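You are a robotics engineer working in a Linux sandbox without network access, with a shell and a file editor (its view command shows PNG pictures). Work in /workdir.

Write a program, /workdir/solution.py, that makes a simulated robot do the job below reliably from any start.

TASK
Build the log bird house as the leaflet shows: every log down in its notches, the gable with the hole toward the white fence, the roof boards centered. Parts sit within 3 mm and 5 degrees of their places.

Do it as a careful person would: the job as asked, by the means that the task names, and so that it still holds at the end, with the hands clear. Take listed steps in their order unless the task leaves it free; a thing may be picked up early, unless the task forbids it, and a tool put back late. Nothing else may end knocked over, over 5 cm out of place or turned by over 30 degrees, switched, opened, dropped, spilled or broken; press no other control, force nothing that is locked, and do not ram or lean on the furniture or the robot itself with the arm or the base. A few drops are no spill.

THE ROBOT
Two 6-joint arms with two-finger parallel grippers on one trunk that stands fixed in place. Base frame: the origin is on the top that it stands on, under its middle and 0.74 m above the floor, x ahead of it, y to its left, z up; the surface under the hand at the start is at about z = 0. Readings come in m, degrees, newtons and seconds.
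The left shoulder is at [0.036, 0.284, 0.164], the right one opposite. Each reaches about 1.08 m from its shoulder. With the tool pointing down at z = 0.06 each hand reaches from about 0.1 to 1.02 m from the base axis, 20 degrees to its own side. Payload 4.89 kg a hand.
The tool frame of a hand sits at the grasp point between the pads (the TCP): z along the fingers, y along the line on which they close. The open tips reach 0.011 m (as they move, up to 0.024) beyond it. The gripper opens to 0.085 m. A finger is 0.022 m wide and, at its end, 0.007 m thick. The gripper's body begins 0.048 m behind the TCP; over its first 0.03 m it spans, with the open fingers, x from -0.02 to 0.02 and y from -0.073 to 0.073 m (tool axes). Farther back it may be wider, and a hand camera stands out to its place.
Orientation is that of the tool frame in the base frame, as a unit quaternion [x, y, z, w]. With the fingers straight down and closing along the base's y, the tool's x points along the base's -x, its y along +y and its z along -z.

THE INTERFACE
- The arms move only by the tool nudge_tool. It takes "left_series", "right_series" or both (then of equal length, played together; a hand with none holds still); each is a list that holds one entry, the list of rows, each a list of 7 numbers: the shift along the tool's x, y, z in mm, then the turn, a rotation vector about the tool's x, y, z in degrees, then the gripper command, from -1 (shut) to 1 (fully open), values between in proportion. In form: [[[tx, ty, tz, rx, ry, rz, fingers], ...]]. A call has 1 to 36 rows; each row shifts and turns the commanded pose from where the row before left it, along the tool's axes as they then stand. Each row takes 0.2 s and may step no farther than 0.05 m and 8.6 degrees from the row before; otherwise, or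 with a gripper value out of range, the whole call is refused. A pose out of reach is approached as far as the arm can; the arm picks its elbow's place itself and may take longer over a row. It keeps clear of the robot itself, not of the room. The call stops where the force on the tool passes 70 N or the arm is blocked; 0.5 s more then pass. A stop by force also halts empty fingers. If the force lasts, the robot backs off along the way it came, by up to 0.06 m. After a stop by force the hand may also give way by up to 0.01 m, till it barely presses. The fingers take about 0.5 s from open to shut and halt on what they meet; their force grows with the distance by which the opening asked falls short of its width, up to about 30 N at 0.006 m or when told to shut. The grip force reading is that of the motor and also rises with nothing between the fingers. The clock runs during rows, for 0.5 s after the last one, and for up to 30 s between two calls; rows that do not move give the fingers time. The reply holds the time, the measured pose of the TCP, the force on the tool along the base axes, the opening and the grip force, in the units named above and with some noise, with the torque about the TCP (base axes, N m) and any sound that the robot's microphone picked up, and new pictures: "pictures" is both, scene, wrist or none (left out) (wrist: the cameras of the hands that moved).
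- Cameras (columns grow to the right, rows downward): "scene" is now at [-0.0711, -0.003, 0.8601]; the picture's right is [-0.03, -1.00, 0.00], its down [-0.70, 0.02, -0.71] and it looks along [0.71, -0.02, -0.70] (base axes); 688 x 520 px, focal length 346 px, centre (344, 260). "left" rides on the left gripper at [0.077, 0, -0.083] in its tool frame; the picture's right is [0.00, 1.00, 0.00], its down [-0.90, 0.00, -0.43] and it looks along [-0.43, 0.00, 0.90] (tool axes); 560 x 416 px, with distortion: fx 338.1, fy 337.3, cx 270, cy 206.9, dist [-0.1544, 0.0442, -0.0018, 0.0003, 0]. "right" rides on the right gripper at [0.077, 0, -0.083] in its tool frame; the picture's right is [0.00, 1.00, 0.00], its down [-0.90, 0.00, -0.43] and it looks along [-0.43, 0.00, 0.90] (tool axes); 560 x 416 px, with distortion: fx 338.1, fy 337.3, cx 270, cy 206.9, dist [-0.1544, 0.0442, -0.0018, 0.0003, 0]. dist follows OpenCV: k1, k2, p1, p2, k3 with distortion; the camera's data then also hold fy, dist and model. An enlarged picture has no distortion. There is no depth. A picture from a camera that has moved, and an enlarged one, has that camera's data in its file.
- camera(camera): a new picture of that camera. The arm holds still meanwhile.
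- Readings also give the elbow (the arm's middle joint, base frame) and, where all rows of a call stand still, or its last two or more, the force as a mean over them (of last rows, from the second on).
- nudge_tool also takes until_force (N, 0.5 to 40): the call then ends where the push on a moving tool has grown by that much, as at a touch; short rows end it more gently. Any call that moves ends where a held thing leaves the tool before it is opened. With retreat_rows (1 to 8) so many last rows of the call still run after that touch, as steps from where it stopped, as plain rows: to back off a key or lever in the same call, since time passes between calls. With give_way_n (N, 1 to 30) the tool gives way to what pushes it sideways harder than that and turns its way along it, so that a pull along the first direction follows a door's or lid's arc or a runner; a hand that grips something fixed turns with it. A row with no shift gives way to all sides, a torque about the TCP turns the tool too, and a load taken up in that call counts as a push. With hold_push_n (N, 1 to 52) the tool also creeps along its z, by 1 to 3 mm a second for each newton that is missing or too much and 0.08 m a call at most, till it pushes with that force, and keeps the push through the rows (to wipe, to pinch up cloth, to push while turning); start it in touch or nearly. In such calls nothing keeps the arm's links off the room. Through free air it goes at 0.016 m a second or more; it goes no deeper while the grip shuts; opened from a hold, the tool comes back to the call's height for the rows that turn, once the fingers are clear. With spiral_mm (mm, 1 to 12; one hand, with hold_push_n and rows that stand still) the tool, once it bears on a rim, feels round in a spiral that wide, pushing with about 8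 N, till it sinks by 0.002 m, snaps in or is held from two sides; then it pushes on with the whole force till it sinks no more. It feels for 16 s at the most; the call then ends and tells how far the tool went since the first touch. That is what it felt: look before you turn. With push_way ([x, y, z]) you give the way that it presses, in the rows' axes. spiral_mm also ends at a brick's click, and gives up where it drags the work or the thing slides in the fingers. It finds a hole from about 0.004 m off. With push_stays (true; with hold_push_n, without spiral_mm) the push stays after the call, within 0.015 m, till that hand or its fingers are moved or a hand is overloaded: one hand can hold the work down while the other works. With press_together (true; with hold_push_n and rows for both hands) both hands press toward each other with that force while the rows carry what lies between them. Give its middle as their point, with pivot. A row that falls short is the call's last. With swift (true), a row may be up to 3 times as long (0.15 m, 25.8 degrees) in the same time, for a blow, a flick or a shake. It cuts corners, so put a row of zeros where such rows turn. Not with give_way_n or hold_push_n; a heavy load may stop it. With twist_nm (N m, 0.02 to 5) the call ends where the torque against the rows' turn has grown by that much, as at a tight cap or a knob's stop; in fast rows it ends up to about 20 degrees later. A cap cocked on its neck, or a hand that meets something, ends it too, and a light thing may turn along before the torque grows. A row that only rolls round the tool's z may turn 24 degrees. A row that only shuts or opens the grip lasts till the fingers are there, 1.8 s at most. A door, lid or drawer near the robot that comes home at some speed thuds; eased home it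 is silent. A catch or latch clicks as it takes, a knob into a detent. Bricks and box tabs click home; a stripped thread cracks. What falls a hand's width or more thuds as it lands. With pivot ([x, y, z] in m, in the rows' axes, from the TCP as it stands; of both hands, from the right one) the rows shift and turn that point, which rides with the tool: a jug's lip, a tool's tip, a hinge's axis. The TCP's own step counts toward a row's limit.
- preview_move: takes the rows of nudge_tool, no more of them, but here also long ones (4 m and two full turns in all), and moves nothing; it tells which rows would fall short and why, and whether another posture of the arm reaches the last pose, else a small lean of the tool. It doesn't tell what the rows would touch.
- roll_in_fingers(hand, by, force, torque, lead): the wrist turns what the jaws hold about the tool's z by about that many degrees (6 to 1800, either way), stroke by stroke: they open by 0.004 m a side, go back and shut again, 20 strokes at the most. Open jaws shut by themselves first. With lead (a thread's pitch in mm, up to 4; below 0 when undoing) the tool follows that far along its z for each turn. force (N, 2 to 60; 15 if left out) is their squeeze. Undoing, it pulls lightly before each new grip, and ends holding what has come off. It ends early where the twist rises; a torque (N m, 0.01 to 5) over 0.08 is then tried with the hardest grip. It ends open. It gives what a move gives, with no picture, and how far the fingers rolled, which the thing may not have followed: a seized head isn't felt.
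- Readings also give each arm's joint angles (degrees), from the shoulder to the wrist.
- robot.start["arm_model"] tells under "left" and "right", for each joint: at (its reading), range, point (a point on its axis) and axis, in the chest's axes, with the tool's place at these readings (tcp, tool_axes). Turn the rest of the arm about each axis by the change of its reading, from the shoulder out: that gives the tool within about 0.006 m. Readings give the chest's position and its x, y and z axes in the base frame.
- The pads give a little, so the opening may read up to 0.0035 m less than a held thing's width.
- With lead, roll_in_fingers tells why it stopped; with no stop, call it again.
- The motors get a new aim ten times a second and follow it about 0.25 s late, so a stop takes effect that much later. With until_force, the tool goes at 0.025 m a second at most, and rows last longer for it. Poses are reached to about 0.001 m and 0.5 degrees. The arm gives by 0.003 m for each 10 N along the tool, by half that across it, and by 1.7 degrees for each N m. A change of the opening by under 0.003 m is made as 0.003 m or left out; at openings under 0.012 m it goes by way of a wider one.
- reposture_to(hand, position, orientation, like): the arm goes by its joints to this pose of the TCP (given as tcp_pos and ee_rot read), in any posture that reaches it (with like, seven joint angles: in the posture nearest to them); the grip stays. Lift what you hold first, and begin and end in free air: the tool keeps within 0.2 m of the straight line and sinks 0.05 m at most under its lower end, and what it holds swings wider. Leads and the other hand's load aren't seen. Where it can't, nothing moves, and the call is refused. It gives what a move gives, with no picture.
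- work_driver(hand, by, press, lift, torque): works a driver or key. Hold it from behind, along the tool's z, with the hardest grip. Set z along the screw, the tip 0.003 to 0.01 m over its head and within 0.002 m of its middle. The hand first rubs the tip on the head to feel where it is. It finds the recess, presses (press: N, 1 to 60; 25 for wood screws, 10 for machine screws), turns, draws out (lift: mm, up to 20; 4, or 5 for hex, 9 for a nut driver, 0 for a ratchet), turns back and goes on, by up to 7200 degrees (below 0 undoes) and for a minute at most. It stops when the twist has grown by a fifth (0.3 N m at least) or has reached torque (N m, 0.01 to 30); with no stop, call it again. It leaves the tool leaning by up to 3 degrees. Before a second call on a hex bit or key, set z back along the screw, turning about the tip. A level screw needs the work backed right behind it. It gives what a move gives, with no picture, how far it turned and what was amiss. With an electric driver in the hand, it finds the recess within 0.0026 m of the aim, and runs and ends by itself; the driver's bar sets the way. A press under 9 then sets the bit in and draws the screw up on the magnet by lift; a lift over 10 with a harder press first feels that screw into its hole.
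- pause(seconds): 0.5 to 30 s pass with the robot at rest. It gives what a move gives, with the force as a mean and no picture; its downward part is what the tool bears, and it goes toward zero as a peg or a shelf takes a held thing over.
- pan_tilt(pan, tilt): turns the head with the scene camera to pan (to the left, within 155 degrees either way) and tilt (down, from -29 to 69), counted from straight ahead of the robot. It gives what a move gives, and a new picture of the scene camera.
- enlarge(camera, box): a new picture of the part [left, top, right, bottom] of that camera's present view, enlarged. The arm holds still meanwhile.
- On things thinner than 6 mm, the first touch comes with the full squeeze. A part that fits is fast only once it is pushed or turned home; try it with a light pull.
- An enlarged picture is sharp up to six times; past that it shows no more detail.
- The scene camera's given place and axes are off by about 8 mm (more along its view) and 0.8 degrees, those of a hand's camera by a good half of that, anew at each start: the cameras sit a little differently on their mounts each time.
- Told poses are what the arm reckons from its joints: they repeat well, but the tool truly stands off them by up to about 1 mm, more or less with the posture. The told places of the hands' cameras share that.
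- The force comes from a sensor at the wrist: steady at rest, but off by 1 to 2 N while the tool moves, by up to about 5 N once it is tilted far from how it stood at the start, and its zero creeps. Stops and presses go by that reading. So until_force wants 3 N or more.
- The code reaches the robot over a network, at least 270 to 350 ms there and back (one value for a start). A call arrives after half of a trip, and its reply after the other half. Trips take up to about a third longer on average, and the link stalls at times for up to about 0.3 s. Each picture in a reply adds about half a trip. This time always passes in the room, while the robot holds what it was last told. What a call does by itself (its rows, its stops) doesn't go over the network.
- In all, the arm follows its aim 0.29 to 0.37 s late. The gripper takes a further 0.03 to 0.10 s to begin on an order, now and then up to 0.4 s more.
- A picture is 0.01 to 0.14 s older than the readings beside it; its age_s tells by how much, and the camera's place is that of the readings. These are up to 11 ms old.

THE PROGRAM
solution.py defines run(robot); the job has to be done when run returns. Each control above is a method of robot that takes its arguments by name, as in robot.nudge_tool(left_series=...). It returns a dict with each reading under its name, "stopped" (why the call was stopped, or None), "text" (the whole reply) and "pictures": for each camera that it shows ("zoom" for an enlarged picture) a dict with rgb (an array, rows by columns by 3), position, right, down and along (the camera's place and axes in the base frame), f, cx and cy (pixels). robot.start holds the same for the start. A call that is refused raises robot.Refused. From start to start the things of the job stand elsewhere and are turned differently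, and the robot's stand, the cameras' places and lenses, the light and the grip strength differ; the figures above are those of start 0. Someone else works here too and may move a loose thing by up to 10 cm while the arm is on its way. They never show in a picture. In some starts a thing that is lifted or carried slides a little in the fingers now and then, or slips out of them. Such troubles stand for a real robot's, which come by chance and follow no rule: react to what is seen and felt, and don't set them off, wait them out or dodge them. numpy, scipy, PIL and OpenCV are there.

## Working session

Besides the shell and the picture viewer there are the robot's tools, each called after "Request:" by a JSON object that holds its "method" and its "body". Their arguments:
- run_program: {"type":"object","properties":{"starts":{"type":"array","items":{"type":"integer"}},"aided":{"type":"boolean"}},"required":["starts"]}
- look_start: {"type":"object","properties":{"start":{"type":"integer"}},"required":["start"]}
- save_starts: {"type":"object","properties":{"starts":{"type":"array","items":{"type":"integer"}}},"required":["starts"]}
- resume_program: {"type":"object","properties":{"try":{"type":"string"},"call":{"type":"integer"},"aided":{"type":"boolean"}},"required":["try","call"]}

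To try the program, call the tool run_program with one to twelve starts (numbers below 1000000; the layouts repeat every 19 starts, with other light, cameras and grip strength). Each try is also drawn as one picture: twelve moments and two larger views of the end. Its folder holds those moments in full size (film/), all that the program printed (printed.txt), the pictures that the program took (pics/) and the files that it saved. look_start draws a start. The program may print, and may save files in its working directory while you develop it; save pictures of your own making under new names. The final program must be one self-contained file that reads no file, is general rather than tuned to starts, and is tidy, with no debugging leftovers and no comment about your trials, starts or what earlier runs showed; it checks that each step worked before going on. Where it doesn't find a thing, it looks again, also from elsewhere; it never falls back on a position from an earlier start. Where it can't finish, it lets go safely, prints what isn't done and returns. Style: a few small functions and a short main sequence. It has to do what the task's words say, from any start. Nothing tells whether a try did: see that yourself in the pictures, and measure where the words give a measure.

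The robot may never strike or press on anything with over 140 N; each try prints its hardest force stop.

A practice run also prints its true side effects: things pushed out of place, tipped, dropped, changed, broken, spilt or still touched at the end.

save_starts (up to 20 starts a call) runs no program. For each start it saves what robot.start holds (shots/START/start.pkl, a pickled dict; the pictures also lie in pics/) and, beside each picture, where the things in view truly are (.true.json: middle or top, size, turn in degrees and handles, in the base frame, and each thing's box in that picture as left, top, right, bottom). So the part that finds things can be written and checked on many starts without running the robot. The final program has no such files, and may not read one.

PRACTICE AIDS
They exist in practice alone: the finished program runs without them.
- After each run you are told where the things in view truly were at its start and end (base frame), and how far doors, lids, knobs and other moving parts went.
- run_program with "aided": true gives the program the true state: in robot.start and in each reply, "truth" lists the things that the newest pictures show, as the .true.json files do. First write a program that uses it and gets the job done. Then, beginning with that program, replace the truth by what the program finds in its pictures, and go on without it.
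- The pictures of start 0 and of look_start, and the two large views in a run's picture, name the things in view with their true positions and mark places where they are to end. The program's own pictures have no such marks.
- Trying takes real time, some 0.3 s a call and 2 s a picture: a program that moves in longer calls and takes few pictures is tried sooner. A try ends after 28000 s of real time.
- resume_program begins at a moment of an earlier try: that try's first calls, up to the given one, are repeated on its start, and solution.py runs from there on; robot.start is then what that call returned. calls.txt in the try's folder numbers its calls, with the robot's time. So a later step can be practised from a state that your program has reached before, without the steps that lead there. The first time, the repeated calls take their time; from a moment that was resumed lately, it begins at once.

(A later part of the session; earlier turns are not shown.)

```bash
cd /workdir; cat src/a_geometry.py src/b_vision.py src/c_robot.py
```

```text
"""Builds the log bird house.

The hand cameras find the parts by fitting their shapes to the edges in the pictures. A box model of the
room keeps arms and hands clear and decides which hand takes a part and how. Lengths are in metres.
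"""
import collections
import copy
import functools
import itertools

import cv2
import numpy as np
from scipy.ndimage import maximum_filter, minimum_filter
from scipy.optimize import least_squares
from scipy.sparse.csgraph import shortest_path
from scipy.spatial import ConvexHull
from scipy.spatial.transform import Rotation

MM = 0.001
DEG = np.pi / 180
STEP_UNITS = np.repeat([MM, DEG], 3)


class Trouble(Exception):
    """A step that didn't work."""


# ---------------------------------------------------------------- poses (4 x 4 matrices)

def shift(x=0.0, y=0.0, z=0.0):
    pose = np.eye(4)
    pose[:3, 3] = x, y, z
    return pose


def twist(v):
    """The pose of a shift v[:3] and a rotation vector v[3:]."""
    pose = shift(*v[:3])
    pose[:3, :3] = cv2.Rodrigues(np.array(v[3:], float))[0]
    return pose


def untwist(pose):
    return np.r_[pose[:3, 3], Rotation.from_matrix(pose[:3, :3]).as_rotvec()]


def turn(axis, degrees):
    return twist(np.eye(6)[3 + 'xyz'.index(axis)] * degrees * DEG)


def inv(pose):
    return np.linalg.inv(pose)


def apply(pose, points):
    return points @ pose[:3, :3].T + pose[:3, 3]


def apply_each(poses, points):
    return points @ poses[:, :3, :3].transpose(0, 2, 1) + poses[:, None, :3, 3]


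def moved(frame, bodies):
    """Bodies are pairs of a shape and its pose."""
    return [(shape, frame @ pose) for shape, pose in bodies]


def unit(v):
    return v / np.linalg.norm(v, axis=-1, keepdims=True)


def level(pose):
    """The nearest pose that stands upright on the table."""
    return shift(*pose[:2, 3]) @ turn('z', np.arctan2(pose[1, 0], pose[0, 0]) / DEG)


def between(a, b, step):
    """Poses on the straight way from a to b, about a step apart."""
    v = untwist(inv(a) @ b)
    count = 1 + int((np.linalg.norm(v[:3]) + 0.3 * np.linalg.norm(v[3:])) / step)
    return [a @ twist(v * (k + 1) / count) for k in range(count)]


def gap(a, b):
    """Distance and angle (degrees) between two poses."""
    cosine = ((a[:3, :3] * b[:3, :3]).sum() - 1) / 2
    return np.linalg.norm(a[:3, 3] - b[:3, 3]), np.arccos(min(1, max(-1, cosine))) / DEG


# ---------------------------------------------------------------- shapes

def block(x, y, z):
    """The corners of a box, from its ranges in mm."""
    return np.array(list(itertools.product(x, y, z))) * MM


def slab(outline):
    """The corners of an (x, z) outline in mm that is as thick as a log."""
    return np.array([(x, y, z) for x, z in outline for y in (-10, 10)]) * MM


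class Shape:
    """A union of convex solids, with points along its edges and with boxes around it."""

    def __init__(self, solids, step=2.5 * MM, one_box=True):
        self.solids, self.step = solids, step
        groups = [np.concatenate(solids)] if one_box else solids
        self.boxes = [((g.max(0) + g.min(0)) / 2, np.ptp(g, axis=0) / 2) for g in groups]

    def crate(self):
        """The shape of the boxes, with a little to spare."""
        return Shape([middle + (half + 2 * MM) * block(*[(-1000, 1000)] * 3) for middle, half in self.boxes])

    def faces(self):
        faces = [np.unique(ConvexHull(s).equations.round(7), axis=0) for s in self.solids]
        most = max(map(len, faces))
        return np.array([np.r_[f, f[[0] * (most - len(f))]] for f in faces], np.float32)

    def edges(self):
        """Rows of a point, the edge's direction and the normals of the two faces that meet there."""
        edges = np.array([row for solid in self.solids for row in self.edge_points(ConvexHull(solid))])
        for own, other in ((2, 3), (3, 2)):
            normal = edges[:, own]
            beyond = edges[:, 0] + unit(np.cross(np.cross(normal, edges[:, other]), normal)) * 0.2 * MM
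            runs_on = self.holds(beyond - normal * 0.02 * MM) & ~self.holds(beyond + normal * 0.02 * MM)
            edges = edges[~runs_on]
        return edges

    def skin(self):
        """Points on the boxes, about a centimetre apart."""
        points = []
        for middle, half in self.boxes:
            grid = np.array(list(itertools.product(*[np.linspace(-1, 1, 2 + int(h / 0.007)) for h in half])))
            points.append(middle + half * grid[abs(grid).max(1) == 1])
        return np.concatenate(points)

    def edge_points(self, hull):
        for i, neighbours in enumerate(hull.neighbors):
            for j in neighbours[neighbours > i]:
                first, second = hull.equations[[i, j], :3]
                if first @ second < 0.98:
                    a, b = hull.points[np.intersect1d(hull.simplices[i], hull.simplices[j])]
                    count = int(round(np.linalg.norm(b - a) / self.step))
                    for k in range(count):
                        yield a + (b - a) * (k + 0.5) / count, unit(b - a), first, second

    def heights(self, points):
        return np.tensordot(points.astype(np.float32), self.faces[..., :3], (-1, -1)) + self.faces[..., 3]

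    def holds(self, points):
        return (self.heights(points).max(-1) < 0).any(-1)

    def cover(self, points, eye):
        """The share of the way from each point to the eye at which the shape ends; zero where it isn't in the way."""
        near, far = self.heights(points) + 0.05 * MM, self.heights(eye)
        share = near / (near - far + 1e-12)
        enter = np.where(near > 0, np.where(far < 0, share, 2), 0).max(-1)
        leave = np.where(far > 0, np.where(near < 0, share, -1), 1).min(-1)
        return (leave * (enter < leave)).max(-1)


def edges_of(bodies):
    return np.concatenate([shape.edges @ pose[:3, :3].T + np.outer([1, 0, 0, 0], pose[:3, 3]) for shape, pose in bodies])


def log_shape(length, notch, bottom=-11):
    """An eight-sided log along x, with a notch above and below near either end."""
    def piece(*rings):
        return np.array([(x, sy * y, max(sz * z, bottom)) for x, ring in rings for y, z in ring
                         for sy in (-1, 1) for sz in (-1, 1)]) * MM

    full, eased, neck = [(10, 5.9), (5, 10.8)], [(10, 4.9), (5, 9.8)], [(10, 4.8), (9.2, 5.5)]
    inner, outer, end = notch - 10.6, notch + 10.6, length / 2
    solids = [piece((-inner, eased), (1 - inner, full), (inner - 1, full), (inner, eased))]
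    for s in (-1, 1):
        solids.append(piece((s * inner, neck), (s * outer, neck)))
        solids.append(piece((s * outer, eased), (s * (outer + 1), full), (s * (end - 1), full), (s * end, eased)))
    return Shape(solids)


def gable_shape():
    """A gable along x; the origin is in the middle of its base."""
    def roof(x):
        return x, EAVE[1] + (EAVE[0] - x) * np.tan(PITCH * DEG)

    half = [[(84, 0), (84, 18.9), (78.3, 18.9), EAVE, (EAVE[0], 0)],
            [(EAVE[0], 0), EAVE, roof(55.6), (55.6, 0)],
            [(55.6, 5.4), roof(55.6), roof(34.4), (34.4, 5.4)],
            [(34.4, 0), roof(34.4), roof(11.6), (10.6, 60.5), (10.6, 0)]]
    middle = slab([(-10.6, 0), (10.6, 0), (10.6, RIDGE_SEAT), (-10.6, RIDGE_SEAT)])
    return Shape([middle] + [slab([(s * x, z) for x, z in outline]) for outline in half for s in (-1, 1)], one_box=False)


def fence_shape():
    posts = [block((125.5, 130.5), (y - 2.5, y + 2.5), (22, 38)) for y in range(-75, 76, 25)]
    return Shape([block((125, 131), (-80, 80), (38, 43))] + posts)


EAVE, PITCH, RIDGE_SEAT = (73.9, 12.9), 38.0, 52.5
SHORT, LONG, GABLE = log_shape(150, 45), log_shape(180, 60), gable_shape()
BOARD = Shape([block((-90, 90), (-19, 19), (-4.5, 4.5))])

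# The floor's origin is under the middle of the house, and its x points to the fence.
FLOOR = [(Shape([block((-100, 135), (-90, 90), (0, 22))]), shift()), (fence_shape(), shift())]
FLOOR += [(log_shape(180, 60, bottom=0), shift(0, y * MM, 22 * MM)) for y in (-45, 45)]

# A stand's origin is under the middle of its card's lower edge, and the card leans toward its x.
STAND = [(Shape([block((0, 3), (-208, 208), (0, 306))], 8 * MM), shift(z=3 * MM) @ turn('y', 30)),
         (Shape([block((0, 195), (-208, 208), (0, 3))], 8 * MM), shift())]

# The porch rail's origin is under its inner edge; a post stands on it.
RAIL_TOP = [(Shape([block((400, 950), (-162, 0), (89, 90))], 10 * MM), shift())]
RAIL = [(Shape([block((-500, 1500), (-162, 0), (0, 90)), block((950, 1150), (-162, -20), (90, 1000))], one_box=False), shift())]
TABLE = [(Shape([block((-500, 1500), (-1500, 1500), (-500, 0))]), shift())]


# ---------------------------------------------------------------- pictures

FAINT = 0.05
TONES = np.array([[0.25, 0.25, 0.25], [1, 0, -1], [-0.7, 1.4, -0.7]], np.float32).T


class View:
    """A picture with its camera; screens are the (shape, pose) of what stands before the lens."""

    def __init__(self, picture, mount=np.eye(4), offset=np.zeros(3)):
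        self.told = shift(*(picture['position'] + offset))
        axes = np.column_stack([picture['right'], picture['down'], picture['along']])
        self.told[:3, :3] = Rotation.from_matrix(axes).as_matrix()
        self.pose = self.told @ mount
        self.focal = np.array([picture['f'], picture.get('fy', picture['f'])])
        self.centre = np.array([picture['cx'], picture['cy']])
        self.dist = picture.get('dist', np.zeros(5))
        self.rgb = cv2.GaussianBlur(picture['rgb'].astype(np.float32), (0, 0), 0.7)
        self.screens = []

    def project(self, points):
        local = apply(inv(self.pose), points)
        x, y = np.moveaxis(local[..., :2] / np.maximum(local[..., 2:], MM), -1, 0).clip(-1.5, 1.5)
        k1, k2, p1, p2 = self.dist[:4]
        r2 = x * x + y * y
        grow = 1 + k1 * r2 + k2 * r2 * r2
        bent = np.stack([x * grow + 2 * p1 * x * y + p2 * (r2 + 2 * x * x),
                         y * grow + p1 * (r2 + 2 * y * y) + 2 * p2 * x * y], -1)
        return bent * self.focal + self.centre

    def cells(self, points):
        """The rows and columns of the pixels that show the points."""
        columns, rows = np.moveaxis(self.project(points).round().astype(int).clip(0, np.array(self.rgb.shape[1::-1]) - 1), -1, 0)
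        return rows, columns

    def colours(self, pixels):
        return cv2.remap(self.rgb, pixels.astype(np.float32), None, cv2.INTER_LINEAR, borderMode=cv2.BORDER_REPLICATE)

    def shows(self, points, others=()):
        """Which points lie in the picture and behind nothing."""
        pixels = self.project(points)
        seen = ((pixels > 3) & (pixels < np.array(self.rgb.shape[1::-1]) - 4)).all(-1)
        for shape, pose in self.screens + list(others):
            back = inv(pose)
            seen[seen] = shape.cover(apply(back, points[seen]), apply(back, self.pose[:3, 3])) <= 0
        return seen


class Outline:
    """The outline that bodies (shape, pose within the frame) have in a view, and the contrast across it."""

    def __init__(self, view, bodies, frame, others, reach):
        self.view, self.reach = view, reach
        placed = moved(frame, bodies)
        edges = edges_of(placed)
        facing = np.einsum('nij,nj->ni', edges[:, 2:], unit(view.pose[:3, 3] - edges[:, 0]))
        edges = edges[(facing.min(1) < 0) & (facing.max(1) > 0)]
        outward = unit(edges[:, 2] + edges[:, 3])
        seen = view.shows(edges[:, 0], placed + list(others))
        points, along, outward = edges[seen, 0], edges[seen, 1], outward[seen]
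        self.points = apply(inv(frame), points)
        self.pixels = view.project(points)
        normals = unit((view.project(points + along * MM) - self.pixels)[:, ::-1] * (1, -1) + 1e-9)
        self.normals = normals * np.sign(((view.project(points + outward * MM) - self.pixels) * normals).sum(1, keepdims=True))
        self.slopes = np.stack([self.offsets(frame @ twist(step)) for step in np.eye(6) * 1e-4], 1) / 1e-4
        self.contrast = self.measure() if len(points) else np.zeros((0, 4 * reach + 1))

    def offsets(self, frame):
        """How far the outline moves outward, in pixels, with the bodies at another frame."""
        return ((self.view.project(apply(frame, self.points)) - self.pixels) * self.normals).sum(1)

    def measure(self):
        steps = np.arange(-2 * self.reach - 1, 2 * self.reach + 2) / 2
        rgb = self.view.colours(self.pixels[:, None] + self.normals[:, None] * steps[:, None])
        tones = (rgb[:, 2:] - rgb[:, :-2]) @ TONES
        level = cv2.blur(rgb.mean(-1), (13, 1))[:, 1:-1]
        return np.linalg.norm(tones, axis=-1) / (level + 25)

    def nearest_edges(self, within):
        """For each point the offset to the clearest edge nearby, and how clear that is (0 to 1)."""
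        c, rows = self.contrast, np.arange(len(self.contrast))
        steps = np.arange(1 - 2 * self.reach, 2 * self.reach) / 2
        peaks = c[:, 1:-1] * (c[:, 1:-1] >= c[:, :-2]) * (c[:, 1:-1] > c[:, 2:])
        best = (peaks * np.exp(-(steps / within) ** 2) * (abs(steps) <= 1.5 * within)).argmax(1)
        a, b, d = (c[rows, best + k] for k in range(3))
        offset = steps[best] + 0.25 * (a - d) / np.minimum(a - 2 * b + d, -1e-9)
        strength = peaks[rows, best] * (abs(steps[best]) <= 1.5 * within)
        return np.where(strength > 0, offset, 0), strength ** 2 / (strength ** 2 + FAINT ** 2)


def scan(outlines, spread):
    """The step, among a grid over the three widest freedoms, that gathers the most contrast."""
    slopes = np.concatenate([o.slopes for o in outlines])
    contrast = np.concatenate([o.contrast for o in outlines]).astype(np.float32)
    keep = slice(None, None, 1 + len(slopes) // 700)
    slopes, contrast = slopes[keep], (contrast / (contrast + 3 * FAINT))[keep]
    travel = np.percentile(abs(slopes), 98, axis=0) * spread
    wide = np.argsort(-travel)[:3]
    halves = np.clip(np.ceil(travel[wide] / 1.5), 1, 9).astype(int)
    steps = np.zeros((np.prod(2 * halves + 1), 6))
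    steps[:, wide] = list(itertools.product(*[np.linspace(-1, 1, 2 * h + 1) for h in halves])) * spread[wide]
    coarse = (travel[wide] / halves).max()
    contrast = cv2.dilate(contrast, np.ones((1, 2 * int(coarse / 1.5) + 1), np.uint8))
    columns = ((steps @ slopes.T) * 2 + contrast.shape[1] / 2).astype(np.int32).clip(0, contrast.shape[1] - 1)
    best = steps[contrast[np.arange(len(slopes)), columns].sum(1).argmax()]
    narrower = spread.copy()
    narrower[wide] *= np.minimum(1, 2 / halves)
    return best, narrower, coarse


class Fit:
    """The frame, within spread (mm and degrees along its own axes) of a guess, that lays bodies on the pictures' edges.

    match is the share of their outline that has an edge under it; doubt is how loosely each freedom is held.
    """

    def __init__(self, views, bodies, guess, spread, others=()):
        spread = np.array(spread) * STEP_UNITS
        self.pose, self.match, self.support, self.doubt, self.outlines = guess, 0.0, -np.inf, spread, []
        left, coarse = spread, np.inf
        while coarse > 1.6:
            outlines = [Outline(v, bodies, self.pose, others, 60 if coarse > 4 else 16) for v in views]
            if sum(len(o.points) for o in outlines) < 20:
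                return
            step, left, coarse = scan(outlines, left)
            self.pose = self.pose @ twist(step)
        for within in (2.5, 1.8, 1.2, 1.2):
            self.outlines = [Outline(v, bodies, self.pose, others, 5) for v in views]
            self.settle(within, untwist(inv(guess) @ self.pose), spread)

    def settle(self, within, strayed, spread):
        slopes = np.concatenate([o.slopes for o in self.outlines])
        offsets, clear = np.concatenate([o.nearest_edges(within) for o in self.outlines], 1)
        step = np.zeros(6)
        for _ in range(4):
            weights = clear / (1 + ((offsets - slopes @ step) / (within / 2)) ** 2)
            normal = slopes.T @ (slopes * weights[:, None]) / 2 + np.diag(spread ** -2.0)
            step = np.linalg.solve(normal, slopes.T @ (weights * offsets) / 2 - strayed / spread ** 2)
        self.pose = self.pose @ twist(step)
        self.covariance = inv(normal)
        self.doubt = np.sqrt(np.diag(self.covariance))
        self.hits = clear * (abs(offsets - slopes @ step) < 1)
        self.match = self.hits.sum() / max(len(offsets), 20)
        self.support = (self.hits - 0.5).sum()


def calibrate(views, frame):
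    """How the camera truly sits on its mount, and the floor's frame, from views of the floor."""
    usual = np.r_[(4.5, 4.5, 4.5, 0.45, 0.45, 0.45) * STEP_UNITS, (50, 50, 0.7, 0.2, 0.2, 10) * STEP_UNITS]
    x = np.zeros(12)

    def misses(x):
        floor = frame @ twist(x[6:])
        return np.r_[x / usual, np.ravel([weigh @ untwist(inv(told @ twist(x[:6]) @ seen) @ floor) for told, seen, weigh in sightings])]

    for spread in (20, 8, 4):
        sightings = []
        for view in views:
            view.pose = view.told @ twist(x[:6])
            fit = Fit([view], FLOOR, frame @ twist(x[6:]), spread * np.array([1, 1, 0.6, 0.06, 0.06, 0.15]))
            if fit.match > 0.45:
                noise = 4 * fit.covariance + np.diag(((0.5, 0.5, 0.5, 0.15, 0.15, 0.1) * STEP_UNITS) ** 2)
                sightings.append((view.told, inv(view.pose) @ fit.pose, inv(np.linalg.cholesky(noise))))
        x = least_squares(misses, x, loss='soft_l1', x_scale=usual).x
        print('calibration', len(sightings), abs(misses(x)[12:]).reshape(-1, 6).max(1), x / np.tile(STEP_UNITS, 2))  #D
    if (abs(misses(x)[12:]).reshape(-1, 6).max(1) < 3).sum() < max(4, len(views) - 1):
        raise Trouble('the views of the floor do not agree')
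    return twist(x[:6]), level(frame @ twist(x[6:]))


# ---------------------------------------------------------------- the robot's build

SIDES = {'left': 1, 'right': -1}
WIDE_OPEN = 0.085
DOWN = np.diag([-1.0, 1.0, -1.0, 1.0])
LENS = shift(0.077, 0, -0.083) @ turn('y', -25.5) @ turn('z', 90)
WRIST, UPPER_ARM, FOREARM = 0.242, 0.425, 0.392
UP = np.array([0.0, 0.0, 1.0])
PLENTY = 0.03

PALM = Shape([block((-20, 20), (-73, 73), (-90, -48)), block((-55, -30), (-18, 18), (-127, -88)),
              block((35, 102), (-18, 18), (-125, -78))], one_box=False)


def pointing(x, y, z, yaw=0, tilt=0, lean=0):
    """A tool's pose; with no tilt or lean its fingers point straight down."""
    return shift(x, y, z) @ turn('z', yaw) @ turn('y', tilt) @ turn('x', lean) @ DOWN


def fingertip(width):
    """How far the tips reach beyond the tool's origin."""
    return np.sqrt(0.057 ** 2 - (width / 2 - 0.0055) ** 2) - 0.0327


@functools.lru_cache(None)
def fingers(millimetres):
    half, tip = millimetres / 2, fingertip(millimetres * MM) / MM
    pieces = (11, 8, 0, 10), (14, 13, 10, 22), (14, 19, 22, 34), (17, 33, 34, tip + 48)
    return Shape([block((-broad, broad), (s * half, s * (half + thick)), (tip - near, tip - far))
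                  for broad, thick, near, far in pieces for s in (-1, 1)], one_box=False)


@functools.lru_cache(None)
def finger_screen(millimetres):
    """A little more than what the fingers hide from a camera."""
    half, tip = millimetres / 2, fingertip(millimetres * MM) / MM
    pads = [np.r_[block((-13, 13), (s * (half - 1.5), s * (half + 11)), (tip + 2,)),
                  block((-16, 16), (s * (half - 1.5), s * (half + 19)), (tip - 40,))] for s in (-1, 1)]
    knuckles = [np.r_[block((-17, 17), (s * (half - 1.5), s * (half + 27)), (tip - 35,)),
                      block((-22, 22), (s * 4, s * 73), (-52, -90))] for s in (-1, 1)]
    return Shape(pads + knuckles)


def arm_axes(side, place, way):
    """The arm's base and wrist, and its directions ahead, inward and along the wrist, for a tool's place and z."""
    s = SIDES[side]
    base, wrist = np.array([0.06, 0.42 * s, 0.164]), place - WRIST * way
    x, y, _ = (wrist - base).T
    heading = np.arctan2(y, x) + s * np.arcsin(np.minimum(0.134 / np.hypot(x, y), 1))
    ahead = np.column_stack([np.cos(heading), np.sin(heading), 0 * x])
    leftward = np.cross(UP, ahead)
    return base, wrist, ahead, -s * leftward, unit(np.cross(way, leftward))


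def rolls(side, poses):
    """The angle of the last joint."""
    x, z = poses[:, :3, 0], poses[:, :3, 2]
    along = arm_axes(side, poses[:, :3, 3], z)[4]
    return np.arctan2((x * np.cross(z, along)).sum(1), -(x * along).sum(1))


def links(side, poses):
    """The arm's links as capsules (from, to, radius) for tool poses, and how far within easy reach these are."""
    z = poses[:, :3, 2]
    base, wrist, ahead, inward, along = arm_axes(side, poses[:, :3, 3], z)
    hinge = wrist - 0.1 * along
    out, up = ((hinge - base) * ahead).sum(1), hinge[:, 2] - base[2]
    span = np.hypot(out, up)
    lean = np.arctan2(out, up) - np.arccos(np.minimum((UPPER_ARM ** 2 + span ** 2 - FOREARM ** 2) / (2 * UPPER_ARM * span), 1))
    upper = ahead * np.sin(lean)[:, None] + UP * np.cos(lean)[:, None]
    shoulder = base + 0.138 * inward
    elbow = base + 0.007 * inward + UPPER_ARM * upper
    below = 0.03 * (ahead * np.cos(lean)[:, None] - UP * np.sin(lean)[:, None])
    corners = [shoulder + below + way * 0.036 * inward for way in (-1, 1)]
    capsules = [(corner, corner + 0.44 * upper, 0.032) for corner in corners]
    capsules += [(shoulder, shoulder + 0.42 * upper, 0.058), (shoulder - 0.1 * inward, shoulder + 0.04 * inward, 0.06),
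                 (elbow - 0.025 * inward, elbow + 0.17 * inward, 0.058), (elbow, hinge - 0.127 * inward, 0.038),
                 (hinge - 0.165 * inward, hinge, 0.04), (hinge - 0.035 * along, wrist, 0.04),
                 (wrist - 0.037 * z, wrist + 0.117 * z, 0.04)]
    limits = [span - 0.3, 2 * (0.808 - span), 0.1 * (168 * DEG - abs(rolls(side, poses))),
              0.3 * (0.93 - abs((z * inward).sum(1))), 0.2 * (along[:, 2] + 0.8), 0.2 * ((along * ahead).sum(1) + 0.1)]
    return capsules, np.min(limits, 0)


def blend(side, a, b, shares):
    """Poses on the way from a to b; the last joint turns evenly and so stays in its range."""
    ends = np.array([a, b])
    weights = np.column_stack([1 - shares, shares])
    place, z, roll = weights @ ends[:, :3, 3], unit(weights @ ends[:, :3, 2]), weights @ rolls(side, ends)[:, None]
    along = arm_axes(side, place, z)[4]
    x = np.sin(roll) * np.cross(z, along) - np.cos(roll) * along
    poses = np.tile(np.eye(4), (len(shares), 1, 1))
    poses[:, :3] = np.stack([x, np.cross(z, x), z, place], -1)
    return poses


# ---------------------------------------------------------------- clearances

def boxes_of(bodies):
    """Obstacles are rounded boxes: the way into their frame, their half sizes and their rounding."""
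    return [(inv(pose @ shift(*middle)), half, 0.0) for shape, pose in bodies for middle, half in shape.boxes]


def capsule_box(a, b, radius):
    pose = shift(*(a + b) / 2)
    pose[:3, :3] = np.linalg.svd((b - a)[None])[2].T
    return inv(pose), np.array([np.linalg.norm(b - a) / 2, 0, 0]), radius


def hand_boxes(pose, width):
    return boxes_of([(PALM, pose), (fingers(round(width / MM)), pose)])


def arm_boxes(side, pose, width):
    return [capsule_box(a[0], b[0], radius) for a, b, radius in links(side, pose[None])[0]] + hand_boxes(pose, width)


def clearance(clouds, boxes, plenty=PLENTY + 0.01):
    """For each cloud of points its least distance from the boxes, up to a distance that is plenty."""
    least = np.full(len(clouds), plenty, float)
    if not boxes:
        return least
    backs, halves, radii = (np.array(column, np.float32) for column in zip(*boxes))

    def distances(points, k):
        beyond = abs(backs[k, :3, :3] @ points + backs[k, :3, 3:]) - halves[k, :, None]
        return np.sqrt((np.maximum(beyond, 0) ** 2).sum(1)) + np.minimum(beyond.max(1), 0) - radii[k, None]

    clouds = clouds.astype(np.float32).transpose(0, 2, 1)
    middles = clouds.mean(2)
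    sizes = np.sqrt(((clouds - middles[..., None]) ** 2).sum(1).max(1))
    near, cloud = np.nonzero(distances(middles.T, slice(None)) - sizes < plenty)
    for part in (slice(first, first + 500) for first in range(0, len(near), 500)):
        np.minimum.at(least, cloud[part], distances(clouds[cloud[part]], near[part]).min(1))
    return least


def shape_clearance(shape, poses, boxes):
    return clearance(apply_each(poses, shape.skin), boxes)


def arm_clearance(side, poses, boxes):
    """The room that is left around the arm and the palm, beyond what they need; below zero where out of reach."""
    capsules, room = links(side, poses)
    room = np.minimum(room, PLENTY)
    for a, b, radius in capsules:
        left = room > -0.02
        shares = np.linspace(0, 1, 2 + int(np.linalg.norm(b[0] - a[0]) / 0.02))[:, None]
        points = a[left, None] + (b - a)[left, None] * shares
        room[left] = np.minimum(room[left], clearance(points, boxes, radius + 0.04) - radius - 0.007)
    left = room > -0.02
    room[left] = np.minimum(room[left], shape_clearance(PALM, poses[left], boxes) - 0.007)
    return room
```

```bash
cd /workdir; cat src/d_arm.py src/e_plan.py src/f_find.py
```

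```text
# ---------------------------------------------------------------- an arm

class Arm:
    """One arm: its moves, its camera and what it holds (part, at the pose hold within the tool's frame)."""

    def __init__(self, robot, side):
        self.robot, self.side = robot, side
        self.rest = pointing(0.48, 0.28 * SIDES[side], 0.5)
        self.mount, self.offset, self.bias = np.eye(4), np.zeros(3), np.zeros(3)
        self.asked = WIDE_OPEN
        self.part = self.hold = None
        self.read(robot.start)
        self.pose = self.measured

    def read(self, reply):
        self.measured = shift(*(reply[self.side + '_tcp_pos'] + self.bias))
        self.measured[:3, :3] = Rotation.from_quat(reply[self.side + '_ee_rot']).as_matrix()
        self.width = reply[self.side + '_gripper_width']
        if self.width < 0.01:
            self.part = None
        self.force = np.array(reply[self.side + '_contact_force'])  #D

    def nudge(self, steps, **options):
        rows = [[*map(float, step / STEP_UNITS), 2 * self.asked / WIDE_OPEN - 1] for step in steps]
        return self.robot.nudge_tool(**{self.side + '_series': [rows]}, **options)

    def play(self, poses, **options):
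        """Runs through the poses, one to a row. Tells why it stopped short, if it did."""
        for first in range(0, len(poses), 36):
            chain = [self.pose, *poses[first:first + 36]]
            reply = self.nudge([untwist(inv(a) @ b) for a, b in zip(chain, chain[1:])], pictures='none', **options)
            self.read(reply)
            self.pose = self.measured if reply['stopped'] or gap(self.measured, chain[-1])[0] > 0.012 else chain[-1]
            if reply['stopped']:
                return reply['stopped']
        return None

    def rows_to(self, start, goal, pace):
        """Poses from start to goal that begin and end gently."""
        fine = blend(self.side, start, goal, np.linspace(0, 1, 13))
        count = int(np.ceil(12 * max(effort(a, b, pace) for a, b in zip(fine, fine[1:])) + 1.05))
        weights = np.r_[0.3, 0.7, np.ones(count - 3), 0.7, 0.3] if count > 2 else np.ones(count)
        return list(blend(self.side, start, goal, np.cumsum(weights) / weights.sum()))

    def follow(self, *goals, pace=1.0, **options):
        stops = [self.pose, *goals]
        return self.play([pose for a, b in zip(stops, stops[1:]) for pose in self.rows_to(a, b, pace)], **options)

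    def grip(self, opening):
        self.asked = min(opening, WIDE_OPEN)
        self.play([self.pose])

    def look(self):
        """A view from the hand. Its camera's place tells the tool's pose more steadily than the readings do."""
        reply = self.nudge([np.zeros(6)], pictures='wrist')
        view = View(reply['pictures'][self.side], self.mount, self.offset)
        self.pose = view.told @ inv(LENS)
        self.bias = self.pose[:3, 3] - reply[self.side + '_tcp_pos']
        self.read(reply)
        view.screens = [(finger_screen(round(self.width / MM)), self.pose)]
        return view

    def boxes(self, pose):
        load = [(self.part.kind.shape, pose @ self.hold)] if self.part else []
        return arm_boxes(self.side, pose, self.width) + boxes_of(load)

    def room(self, poses, boxes):
        """The room that is left around the arm, its fingers and what they hold."""
        room = arm_clearance(self.side, poses, boxes)
        near = room > -0.02
        tips = shape_clearance(fingers(round(max(self.asked, self.width) / MM)), poses[near], boxes)
        if self.part:
            tips = np.minimum(tips, shape_clearance(self.part.kind.shape, poses[near] @ self.hold, boxes))
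        room[near] = np.minimum(room[near], tips - 3 * MM)
        return room

    def route(self, goal, boxes):
        """The stops on a good way to a goal; where the usual stops don't do, others around both ends are tried."""
        stops, chance = [self.pose, goal, self.rest], np.random.default_rng(0)
        for end in (self.pose, goal):
            stops += [shift(z=rise) @ end for rise in (0.04, 0.1, 0.18)]
            for turned in blend(self.side, shift(z=0.04) @ end, self.rest, np.array([0.15, 0.35, 0.6])):
                stops += [turned, shift(*(turned - end)[:3, 3]) @ end]
        way = self.way_through(np.array(stops), boxes)
        for size in () if way else np.linspace(0.1, 1, 60):
            for end in (self.pose, goal):
                stops.append(shift(*size * chance.normal((0, 0, 0.1), 0.07)) @ end @ twist(np.r_[0, 0, 0, size * chance.normal(0, 0.35, 3)]))
        return way or self.way_through(np.array(stops), boxes)

    def way_through(self, stops, boxes):
        """The way from the first stop to the second that is short and well clear of the boxes; empty if there is none."""
        rooms = self.room(stops, boxes)
        free = (rooms > 0) | (np.arange(len(stops)) < 2)
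        stops, rooms, angles = stops[free], rooms[free], rolls(self.side, stops[free])
        rows = np.array([[effort(a, b, 1) for a in stops] for b in stops]) + abs(angles - angles[:, None]) / (16 * DEG)
        costs, known = 3 + rows, set()
        while len(known) < 500:
            before, way = shortest_path(costs, directed=False, indices=1, return_predecessors=True)[1], [0]
            while before[way[-1]] >= 0:
                way.append(before[way[-1]])
            legs = {(min(leg), max(leg)) for leg in zip(way, way[1:])} - known
            if not legs:
                return list(stops[way[1:]])
            for i, j in legs:
                room = self.room(blend(self.side, stops[i], stops[j], np.linspace(0, 1, 4 + int(2 * rows[i, j]))), boxes)
                passable = room.min() > min(0, rooms[[i, j]].min() - 2 * MM)
                costs[i, j] = costs[j, i] = passable * (3 + rows[i, j] * (1 + 6 * np.mean((1 - room / PLENTY) ** 2)))
            known |= legs
        return []


def effort(a, b, pace):
    """How many rows it takes from one pose to another."""
    distance, angle = gap(a, b)
    return max(distance / (0.045 * pace), angle / 8)


# ---------------------------------------------------------------- parts, their places and the ways to hold them

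TILTS = 0, -8, 8, -16, 16, -25, 25, -35, 35, -45, 45, -55, 55
GRASP = np.dtype([('tool', float, (4, 4)), ('way', float, 3), ('width', int), ('cost', float)])


class Kind:
    """What the parts of one kind share: a shape, the turns that leave it the same, its rests on a table, and grasps.

    A hold is (roll about x, width, height of the line that the tool aims at, how far below it the tips reach,
    offsets along x, cost), in degrees and mm. Each is tried with the tool tilted about its closing line.
    Grasps from which the camera sees the mark count as better. A round part follows fingers that lean,
    and how it is rolled shows only from close by.
    """

    def __init__(self, name, shape, tint, turns, mark, holds, is_round=False):
        self.name, self.shape, self.tint, self.is_round = name, shape, tint, is_round
        self.rolls = (0, 90, 45, 135) if is_round else (0,)
        self.turns = np.array([shift()] + [turn(axis, 180) for axis in turns])
        self.corners = np.concatenate(shape.solids)
        self.spine = np.linspace(-0.95, 0.95, 9)[:, None] * (self.corners[:, 0].max(), 0, 0) + UP * (self.corners[:, 2].min() + 4.5 * MM)
        self.rests = [self.rest(roll) for roll in sorted({hold[0] for hold in holds}, key=abs)]
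        grasps = []
        for roll, width, height, reach, offsets, cost in holds:
            for offset, tilt in itertools.product(offsets, TILTS):
                beyond = (reach - 11 * np.sin(abs(tilt) * DEG)) / np.cos(tilt * DEG)
                tool = shift(offset * MM, 0, height * MM) @ turn('x', roll) @ turn('y', tilt) @ DOWN
                tool = tool @ shift(z=beyond * MM - fingertip(width * MM))
                x, y, z = apply(inv(tool @ LENS), np.array(mark) * MM)
                awkward = (tilt / 25) ** 2 + (offset / 30) ** 2 + max(-tilt / 12, 0) ** 2 + 3 * (abs(y) > 0.55 * z)
                grasps.append((tool, turn('x', roll)[:3, 2], width, cost + awkward))
        grasps = np.rec.array(grasps, GRASP)
        self.grasps = grasps[shape_clearance(PALM, grasps.tool, boxes_of([(shape, shift())])) > 5 * MM]

    def rest(self, roll):
        """The pose in which it lies on the table, rolled by so many degrees."""
        return shift(z=-apply(turn('x', roll), self.corners)[:, 2].min()) @ turn('x', roll)

    def lying(self, pose):
        """The nearest pose in which it lies on the table."""
        rest = max(self.rests, key=lambda rest: rest[2, :3] @ pose[2, :3])
        return level(pose @ inv(rest)) @ rest


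def log_kind(name, shape, notch):
    offsets = [o for o in (0, -10, 10, -20, 20, -30, 30, -42, 42) if abs(o) < notch - 12] + [-notch - 20, notch + 20]
    holds = [(0, 20, 0, reach, offsets, cost) for reach, cost in ((8.3, 0), (5.3, 1), (2.5, 3))]
    return Kind(name, shape, 'wood', 'xyz', (10 - notch, 0, 8), holds, is_round=True)


SHORT_LOG, LONG_LOG = log_kind('short log', SHORT, 45), log_kind('long log', LONG, 60)
GABLE_END = Kind('gable', GABLE, 'wood', 'z', (-76, 0, 15),
                 [(0, 20, 30, 10, (0, -12, 12, -24, 24, -36, 36), 0), (90, 60, 30, 5, (-11, 11), 0), (-90, 60, 30, 5, (-11, 11), 0)])
ROOF_BOARD = Kind('roof board', BOARD, 'green', 'xyz', (-90, 0, 4),
                  [(0, 38, 0, 1.5, (0, -10, 10, -20, 20, -30, 30, -45, 45, -60, 60), 0)])
KINDS = SHORT_LOG, LONG_LOG, GABLE_END, ROOF_BOARD


class Part:
    """A loose part. A perched one may lie on other things; hole tells for a gable whether it is the one with the hole."""

    def __init__(self, kind, pose, match, perched=False):
        self.kind, self.pose, self.match, self.perched = kind, pose, match, perched
        self.hole, self.ring, self.penalty, self.tried = None, None, 0, []

    @property
    def body(self):
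        return self.kind.shape, self.pose

    @property
    def spine(self):
        return apply(self.pose, self.kind.spine)

    def fits(self, place):
        return self.kind is place.kind and self.hole == place.hole

    def matches(self, other):
        return other.kind is self.kind and min(np.linalg.norm(self.spine - spine, axis=1).max() for spine in (other.spine, other.spine[::-1])) < 0.03

    def runs_into(self, bodies):
        return clearance(self.spine[None], boxes_of(bodies))[0] < 2 * MM

    def might_be(self, other):
        """Whether two notes can tell of one and the same part."""
        return self.kind.tint == other.kind.tint and abs(self.pose[:3, 0] @ other.pose[:3, 0]) > 0.9 and self.runs_into([other.body])


class Place:
    """Where a part belongs on the floor; the fingers let go of it at release, and it comes down to there with a slant."""

    def __init__(self, name, kind, pose, release=shift(), slant=0.0, hole=None):
        self.name, self.kind, self.pose, self.release, self.slant, self.hole = name, kind, pose, pose @ release, slant, hole

    def above(self, height):
        return self.release @ shift(0, self.slant * min(height, 8 * MM), height)

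    def holds(self, pose):
        """Whether a part at a pose on the floor sits in this place."""
        spines = apply_each(pose @ self.kind.turns, self.kind.spine)
        return np.linalg.norm(spines - apply(self.pose, self.kind.spine), axis=2).max(1).min() < 3 * MM


def leaflet_steps():
    """The places, step by step as on the leaflet."""
    steps = []
    for layer in range(3):
        z = (33 + 22 * layer) * MM
        steps.append([Place(f'short log in layer {layer + 1}', SHORT_LOG, shift(x * MM, 0, z) @ turn('z', 90)) for x in (60, -60)])
        steps.append([Place(f'long log in layer {layer + 1}', LONG_LOG, shift(0, y * MM, z + 11 * MM)) for y in (45, -45)])
    top = shift(z=88 * MM)
    steps.append([Place(name, GABLE_END, top @ shift(x * MM) @ turn('z', 90), hole=x > 0)
                  for name, x in (('gable with the hole', 60), ('plain gable', -60))])
    steps.append([Place('ridge log', LONG_LOG, top @ shift(z=(RIDGE_SEAT + 5.5) * MM))])
    slopes = [top @ turn('z', side) @ shift(0, -EAVE[0] * MM, EAVE[1] * MM) @ turn('x', PITCH) for side in (0, 180)]
    steps.append([Place('lower roof board', ROOF_BOARD, s @ shift(0, 19 * MM, 4.5 * MM), shift(0, 1.2 * MM, 0.3 * MM), 0.5) for s in slopes])
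    steps.append([Place('upper roof board', ROOF_BOARD, s @ shift(0, 57 * MM, 4.5 * MM), shift(0, 6.5 * MM, 7.5 * MM)) for s in slopes])
    return steps


STEPS = leaflet_steps()


def cramp(side, frames, grasps, boxes, spare, rise):
    """A cost for how cramped grasps of parts at frames are, with fingers that open by spare and rise; inf where they won't do."""
    tools, ways = frames @ grasps.tool, (frames[..., :3, :3] @ grasps.way[..., None])[..., 0]
    widths = np.broadcast_to(grasps.width, ways.shape[:-1])
    room = np.where(tools[..., 2, 2] < -0.45, PLENTY, -1.0)
    for width, distance in itertools.product(set(widths.flat), (0, rise / 2, rise)):
        left = (room > 0) & (widths == width)
        poses = tools[left]
        poses[:, :3, 3] += ways[left] * distance
        tips = np.where(links(side, poses)[1] > 0, PLENTY, -1.0)
        tips[tips > 0] = shape_clearance(fingers(width + spare), poses[tips > 0], boxes) - 0.8 * MM
        room[left] = np.minimum(room[left], tips * 8)
        if (tips > 0).any():
            left &= room > 0
            room[left] = np.minimum(room[left], arm_clearance(side, poses[tips > 0], boxes))
    return np.where(room > 0, 2 * (1 - room / 0.015).clip(0) ** 2, np.inf)


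def cheapest(costs, further, bound=np.inf):
    """The least sum, if under a bound, of the costs and of further ones that are slow to work out, and its index."""
    order, best = np.argsort(costs), None
    for first in range(0, len(order), 80):
        batch = order[first:first + 80]
        batch = batch[costs[batch] < bound]
        if not len(batch):
            break
        totals = costs[batch] + further(batch)
        if totals.min() < bound:
            bound, best = totals.min(), batch[totals.argmin()]
    return bound, best


# ---------------------------------------------------------------- finding things on the table

CELL = 3 * MM
CELLS = np.stack(np.meshgrid(np.arange(0.38, 1.12, CELL), np.arange(-0.85, 0.85, CELL), [0], indexing='ij'), -1)[:, :, 0]


def tints(rgb):
    """How surely colours are those of bare wood and of green paint, from -1 to 1."""
    r, g, b = np.moveaxis(np.log(rgb + 8), -1, 0)
    return {'wood': ((r - b - 0.02) / 0.12).clip(-1, 1), 'green': ((g - (r + b) / 2 - 0.15) / 0.08).clip(-1, 1)}


def table_maps(views, known, height):
    """The tints at a height above the table, seen from above; zero where no view shows it."""
    points = CELLS + UP * height
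    known = [(shape.crate, pose) for shape, pose in known]
    maps, count = {'wood': 0, 'green': 0}, 1e-6
    for view in views:
        seen = view.shows(points, known)
        count = count + seen
        for name, tint in tints(view.colours(view.project(points))).items():
            maps[name] = maps[name] + tint * seen
    return {name: (total / count).astype(np.float32) for name, total in maps.items()}


def rectangles(tint, length, width):
    """Poses on the table where a rectangle of that size stands out from a map, the clearest first."""
    reach = int(np.hypot(length, width) / 2 / CELL) + 4
    around = np.stack(np.meshgrid(*[np.arange(-reach, reach + 1) * CELL] * 2, [0], indexing='ij'), -1)[:, :, 0]
    yaws, scores = np.arange(-90, 90, 4), []
    for yaw in yaws:
        x, y, _ = np.moveaxis(abs(apply(turn('z', -yaw), around)), -1, 0)
        inside = (x < length / 2) & (y < width / 2 - 2 * MM)
        flanks = (x < length / 2) & (abs(y - width / 2 - 6 * MM) < 3.5 * MM)
        scores.append(cv2.filter2D(tint, -1, 0.6 * inside / inside.sum() - 0.4 * flanks / flanks.sum()))
    best, yaw = np.max(scores, 0), yaws[np.argmax(scores, 0)]
    while best.max() > 0.4:
        cell = np.unravel_index(best.argmax(), best.shape)
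        pose = shift(*CELLS[cell]) @ turn('z', yaw[cell])
        yield pose
        x, y, _ = np.moveaxis(abs(apply(inv(pose), CELLS)), -1, 0)
        best[(x < 0.6 * length) & (y < 0.7 * width)] = 0


def views_showing(views, pose, count, others=()):
    """The few views that show the most of what lies around a pose, from nearest."""
    points = apply(pose, block((-70, 0, 70), (-10, 10), (25,)))
    worth = [view.shows(points, others).sum() / np.linalg.norm(view.pose[:3, 3] - pose[:3, 3]) for view in views]
    return [views[i] for i in np.argsort(worth)[::-1][:count] if worth[i] > 0]


def find_floor(views):
    """The floor's frame, as well as cameras that aren't set yet tell it."""
    for middle in itertools.islice(rectangles(table_maps(views, [], 20 * MM)['wood'], 0.235, 0.18), 3):
        near = views_showing(views, middle, 3)
        frames = [middle @ turn('z', yaw) @ shift(-17.5 * MM) for yaw in (0, 180)]
        fits = max(([Fit([view], FLOOR, frame, (20, 20, 8, 1, 1, 4)) for view in near] for frame in frames),
                   key=lambda fits: sum(fit.support for fit in fits))
        best = max(fits, key=lambda fit: fit.support)
        if best.match > 0.5:
            return level(best.pose)
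    return None


def find_stand(views, x, yaw):
    """The fit of a leaflet stand that stands about x ahead."""
    guesses = [shift(x, y) @ turn('z', yaw + off) for y in np.arange(-0.24, 0.25, 0.06) for off in (-8, 0, 8)]
    fits = [Fit([view], STAND, guess, (35, 35, 4, 0.5, 0.5, 5)) for guess in guesses for view in views]
    best = sorted(fits, key=lambda fit: -fit.support)[:4]
    return max((Fit(views, STAND, level(fit.pose), (12, 12, 2, 0.3, 0.3, 2)) for fit in best), key=lambda fit: fit.support)


def find_rail(views):
    fits = [Fit(views, RAIL_TOP, shift(0, y), (0.1, 30, 5, 0.5, 0.3, 0.5)) for y in np.arange(-0.8, -0.5, 0.05)]
    return max(fits, key=lambda fit: fit.support)


def stands_out(fit, tint):
    """Whether a fitted outline has the tint within it, and less of it around."""
    inside, outside = (np.concatenate([tints(o.view.colours(o.pixels[None] + o.normals * step))[tint][0] for o in fit.outlines
                                       if len(o.points)]).mean() for step in (-4, 4))
    return inside > 0.4 and inside - outside > 0.4


def fit_part(views, kind, guess, spread, others):
    """The fit of a part. A round one may be rolled, which the fit's pose leaves out."""
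    fits = []
    for roll in kind.rolls:
        fits.append(Fit(views, [(kind.shape, turn('x', roll))], guess, spread, others))
        if fits[-1].match > 0.75:
            break
    return max(fits, key=lambda fit: fit.support)


def identify(views, spot, tint, known):
    """The part that explains a bar at a spot best, and its fit."""
    near, fits = views_showing(views, spot, 3, known), []
    for kind in (kind for kind in KINDS if kind.tint == tint):
        for rest in kind.rests:
            guess, spread = spot @ shift(0, -11 * MM * rest[1, 2]) @ rest, np.abs(rest[:3, :3].T) @ [(22, 0.5), (7, 0.5), (2, 4)]
            fits.append((fit_part(near, kind, guess, spread.T.ravel(), known), kind))
    fit, kind = max(fits, key=lambda option: option[0].support)
    return Part(kind, kind.lying(fit.pose), fit.match), fit


def find_parts(views, known):
    """What looks like parts on the table in the views, apart from the known bodies; the clearest first."""
    found, maps = [], table_maps(views, known, 12 * MM)
    for tint, width in (('wood', 0.022), ('green', 0.038)):
        for spot in itertools.islice(rectangles(maps[tint], 0.16, width), 30):
            part, fit = identify(views, spot, tint, known)
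            if fit.match > 0.45 and stands_out(fit, tint) and not part.runs_into(known):
                found.append((fit.support, part))
    return [part for _, part in sorted(found, key=lambda pair: -pair[0])]


def find_again(views, part, others):
    """A part's pose as the views have it, or as it was noted if they don't show that place; None if it is gone."""
    spread = (8, 4, 2, 2, 1.5, 2) if part.perched else (22, 6, 0.5, 0.2, 0.1, 3)
    fit = fit_part(views, part.kind, part.pose, spread, others)
    if len(views) == 1: print('    match %.2f' % fit.match, untwist(inv(part.pose) @ fit.pose) / STEP_UNITS); note('take', views[0], [fit])  #D
    if not fit.outlines:
        return part.pose
    return fit.pose if fit.match > 0.42 and (part.perched or stands_out(fit, part.kind.tint)) else None


def ring_contrast(view, gable):
    """How clearly a view shows the rim of a hole on a gable's face."""
    face = np.sign(apply(inv(gable), view.pose[:3, 3])[1])
    around = np.linspace(0, 2 * np.pi, 24, endpoint=False)
    rings = np.array([[(r * np.cos(a), 10 * face, 27.6 + r * np.sin(a)) for a in around] for r in (9, 15)]) * MM
    inner, outer = np.log(view.colours(view.project(apply(gable, rings))) + 15)
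    return np.median(np.linalg.norm(inner - outer, axis=1))


# ---------------------------------------------------------------- finding a part that has fallen onto other things

def resting_poses(kind, spot, known):
    """Batches of the poses in which a part can come to rest around a spot, on the table or on the known bodies."""
    step, reach, margin = 4 * MM, 40, 25
    offsets, count = np.arange(-reach - margin, reach + margin) * step, 2 * reach
    cells = np.stack(np.meshgrid(spot[0] + offsets, spot[1] + offsets, [0], indexing='ij'), -1)[:, :, 0]
    heights = 1000 * np.max([shape.cover(apply(inv(pose), cells), apply(inv(pose), 1000 * UP)) for shape, pose in known], 0)
    points = kind.shape.edges[:, 0]
    centred = shift(*-points.mean(0))
    points = points[np.unique((points / (8 * MM)).round(), axis=0, return_index=True)[1]]
    pitches, rolls = range(-55, 56, 5), [0] if kind.is_round else range(-48, 49, 12)
    for rest in (shift(*-rest[:3, 3]) @ rest @ centred for rest in kind.rests):
        underside = points[apply(rest, points)[:, 2] < 0]
        tilts = np.array([turn('y', pitch) @ turn('x', roll) @ rest for pitch in pitches for roll in rolls])
        for turns in (turn('z', yaw) @ tilts for yaw in range(0, 180, 4)):
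            lifts = np.zeros((len(turns), count, count), np.float32)
            for lift, under in zip(lifts, apply_each(turns, underside)):
                for (i, j), z in zip((under[:, :2] / step + margin + 0.5).astype(int).tolist(), under[:, 2].tolist()):
                    np.maximum(lift, heights[i:i + count, j:j + count] - z, out=lift)
            lowest = minimum_filter(lifts.reshape(len(pitches), len(rolls), -1), (3, 3, 1)).reshape(lifts.shape)
            k, i, j = np.nonzero(lifts == lowest)
            poses = turns[k]
            poses[:, :3, 3] += cells[i + margin, j + margin] + np.outer(lifts[k, i, j], UP)
            yield rest, poses


def edge_cells(view, points, ends):
    """The direction (one of eight), row and column of short edges in a picture."""
    across, down = np.moveaxis(view.project(ends) - view.project(points), -1, 0)
    return (np.arctan2(down, across) * 8 / np.pi).round().astype(int) % 8, *view.cells(points)


def new_edges(view, known):
    """For each of eight directions, how clearly a picture shows edges that aren't those of the known bodies."""
    down, across = np.gradient(view.rgb @ TONES, axis=(0, 1))
    contrast = np.array([np.linalg.norm(down * np.cos(a) - across * np.sin(a), axis=-1) for a in np.arange(8) * np.pi / 8])
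    contrast = (contrast - np.roll(contrast, 4, 0)).clip(0) / (cv2.blur(view.rgb.mean(-1), (7, 7)) + 25)
    edges, old = edges_of(known), np.zeros(contrast.shape, bool)
    edges = edges[view.shows(edges[:, 0], known)]
    old[edge_cells(view, edges[:, 0], edges[:, 0] + edges[:, 1] * MM)] = True
    contrast[maximum_filter(old, (3, 5, 5), mode='wrap')] = 0
    return maximum_filter(contrast / (contrast + 2 * FAINT), (1, 5, 5))


def stray_guesses(views, kind, spot, known):
    """The resting poses that lay a part's upper edges on the most new edges, the best first."""
    maps, tinted, scored = [new_edges(view, known) for view in views], [tints(view.rgb)[kind.tint] for view in views], []
    for rest, poses in resting_poses(kind, spot, known):
        tint = np.mean([picture[view.cells(apply_each(poses, kind.spine[::2]))] for view, picture in zip(views, tinted)], (0, 2))
        poses, upward = poses[tint > 0.5], kind.shape.edges[:, 2:] @ rest[2, :3]
        rim = kind.shape.edges[(upward.max(1) > 0.1) & (upward.min(1) < 0.1)][::5]
        points, ends = apply_each(poses, rim[:, 0]), apply_each(poses, rim[:, 0] + rim[:, 1] * MM)
        scored.append((sum(edges[edge_cells(view, points, ends)].mean(1) for view, edges in zip(views, maps)), poses))
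    scores, poses = (np.concatenate(column) for column in zip(*scored))
    while scores.max(initial=0) > 0:
        best = poses[scores.argmax()]
        print('      guess %.2f' % (scores.max() / len(views)), untwist(best) / STEP_UNITS)  #D
        yield best
        scores[(np.linalg.norm(poses[:, :3, 3] - best[:3, 3], axis=1) < 0.012) & (abs(poses[:, :3, 0] @ best[:3, 0]) > 0.99)] = 0


def find_stray(views, kind, spot, known):
    """The best fit of a part that lies anyhow around a spot; None if nothing there has its colour."""
    guesses = itertools.islice(stray_guesses(views, kind, spot, known), 12)
    fits = [fit_part(views, kind, guess, (10, 5, 5, 8, 4, 4), known) for guess in guesses]
    print('      fits', [(round(max(fit.support, -999)), round(float(fit.match), 2)) for fit in fits])  #D
    middle = kind.spine * (1, 0, 0) + kind.corners.mean(0)
    possible = [fit for fit in fits if sum(shape.holds(apply(inv(pose) @ fit.pose, middle)).sum() for shape, pose in known) < 2]
    return max(possible, key=lambda fit: fit.support, default=None)
```

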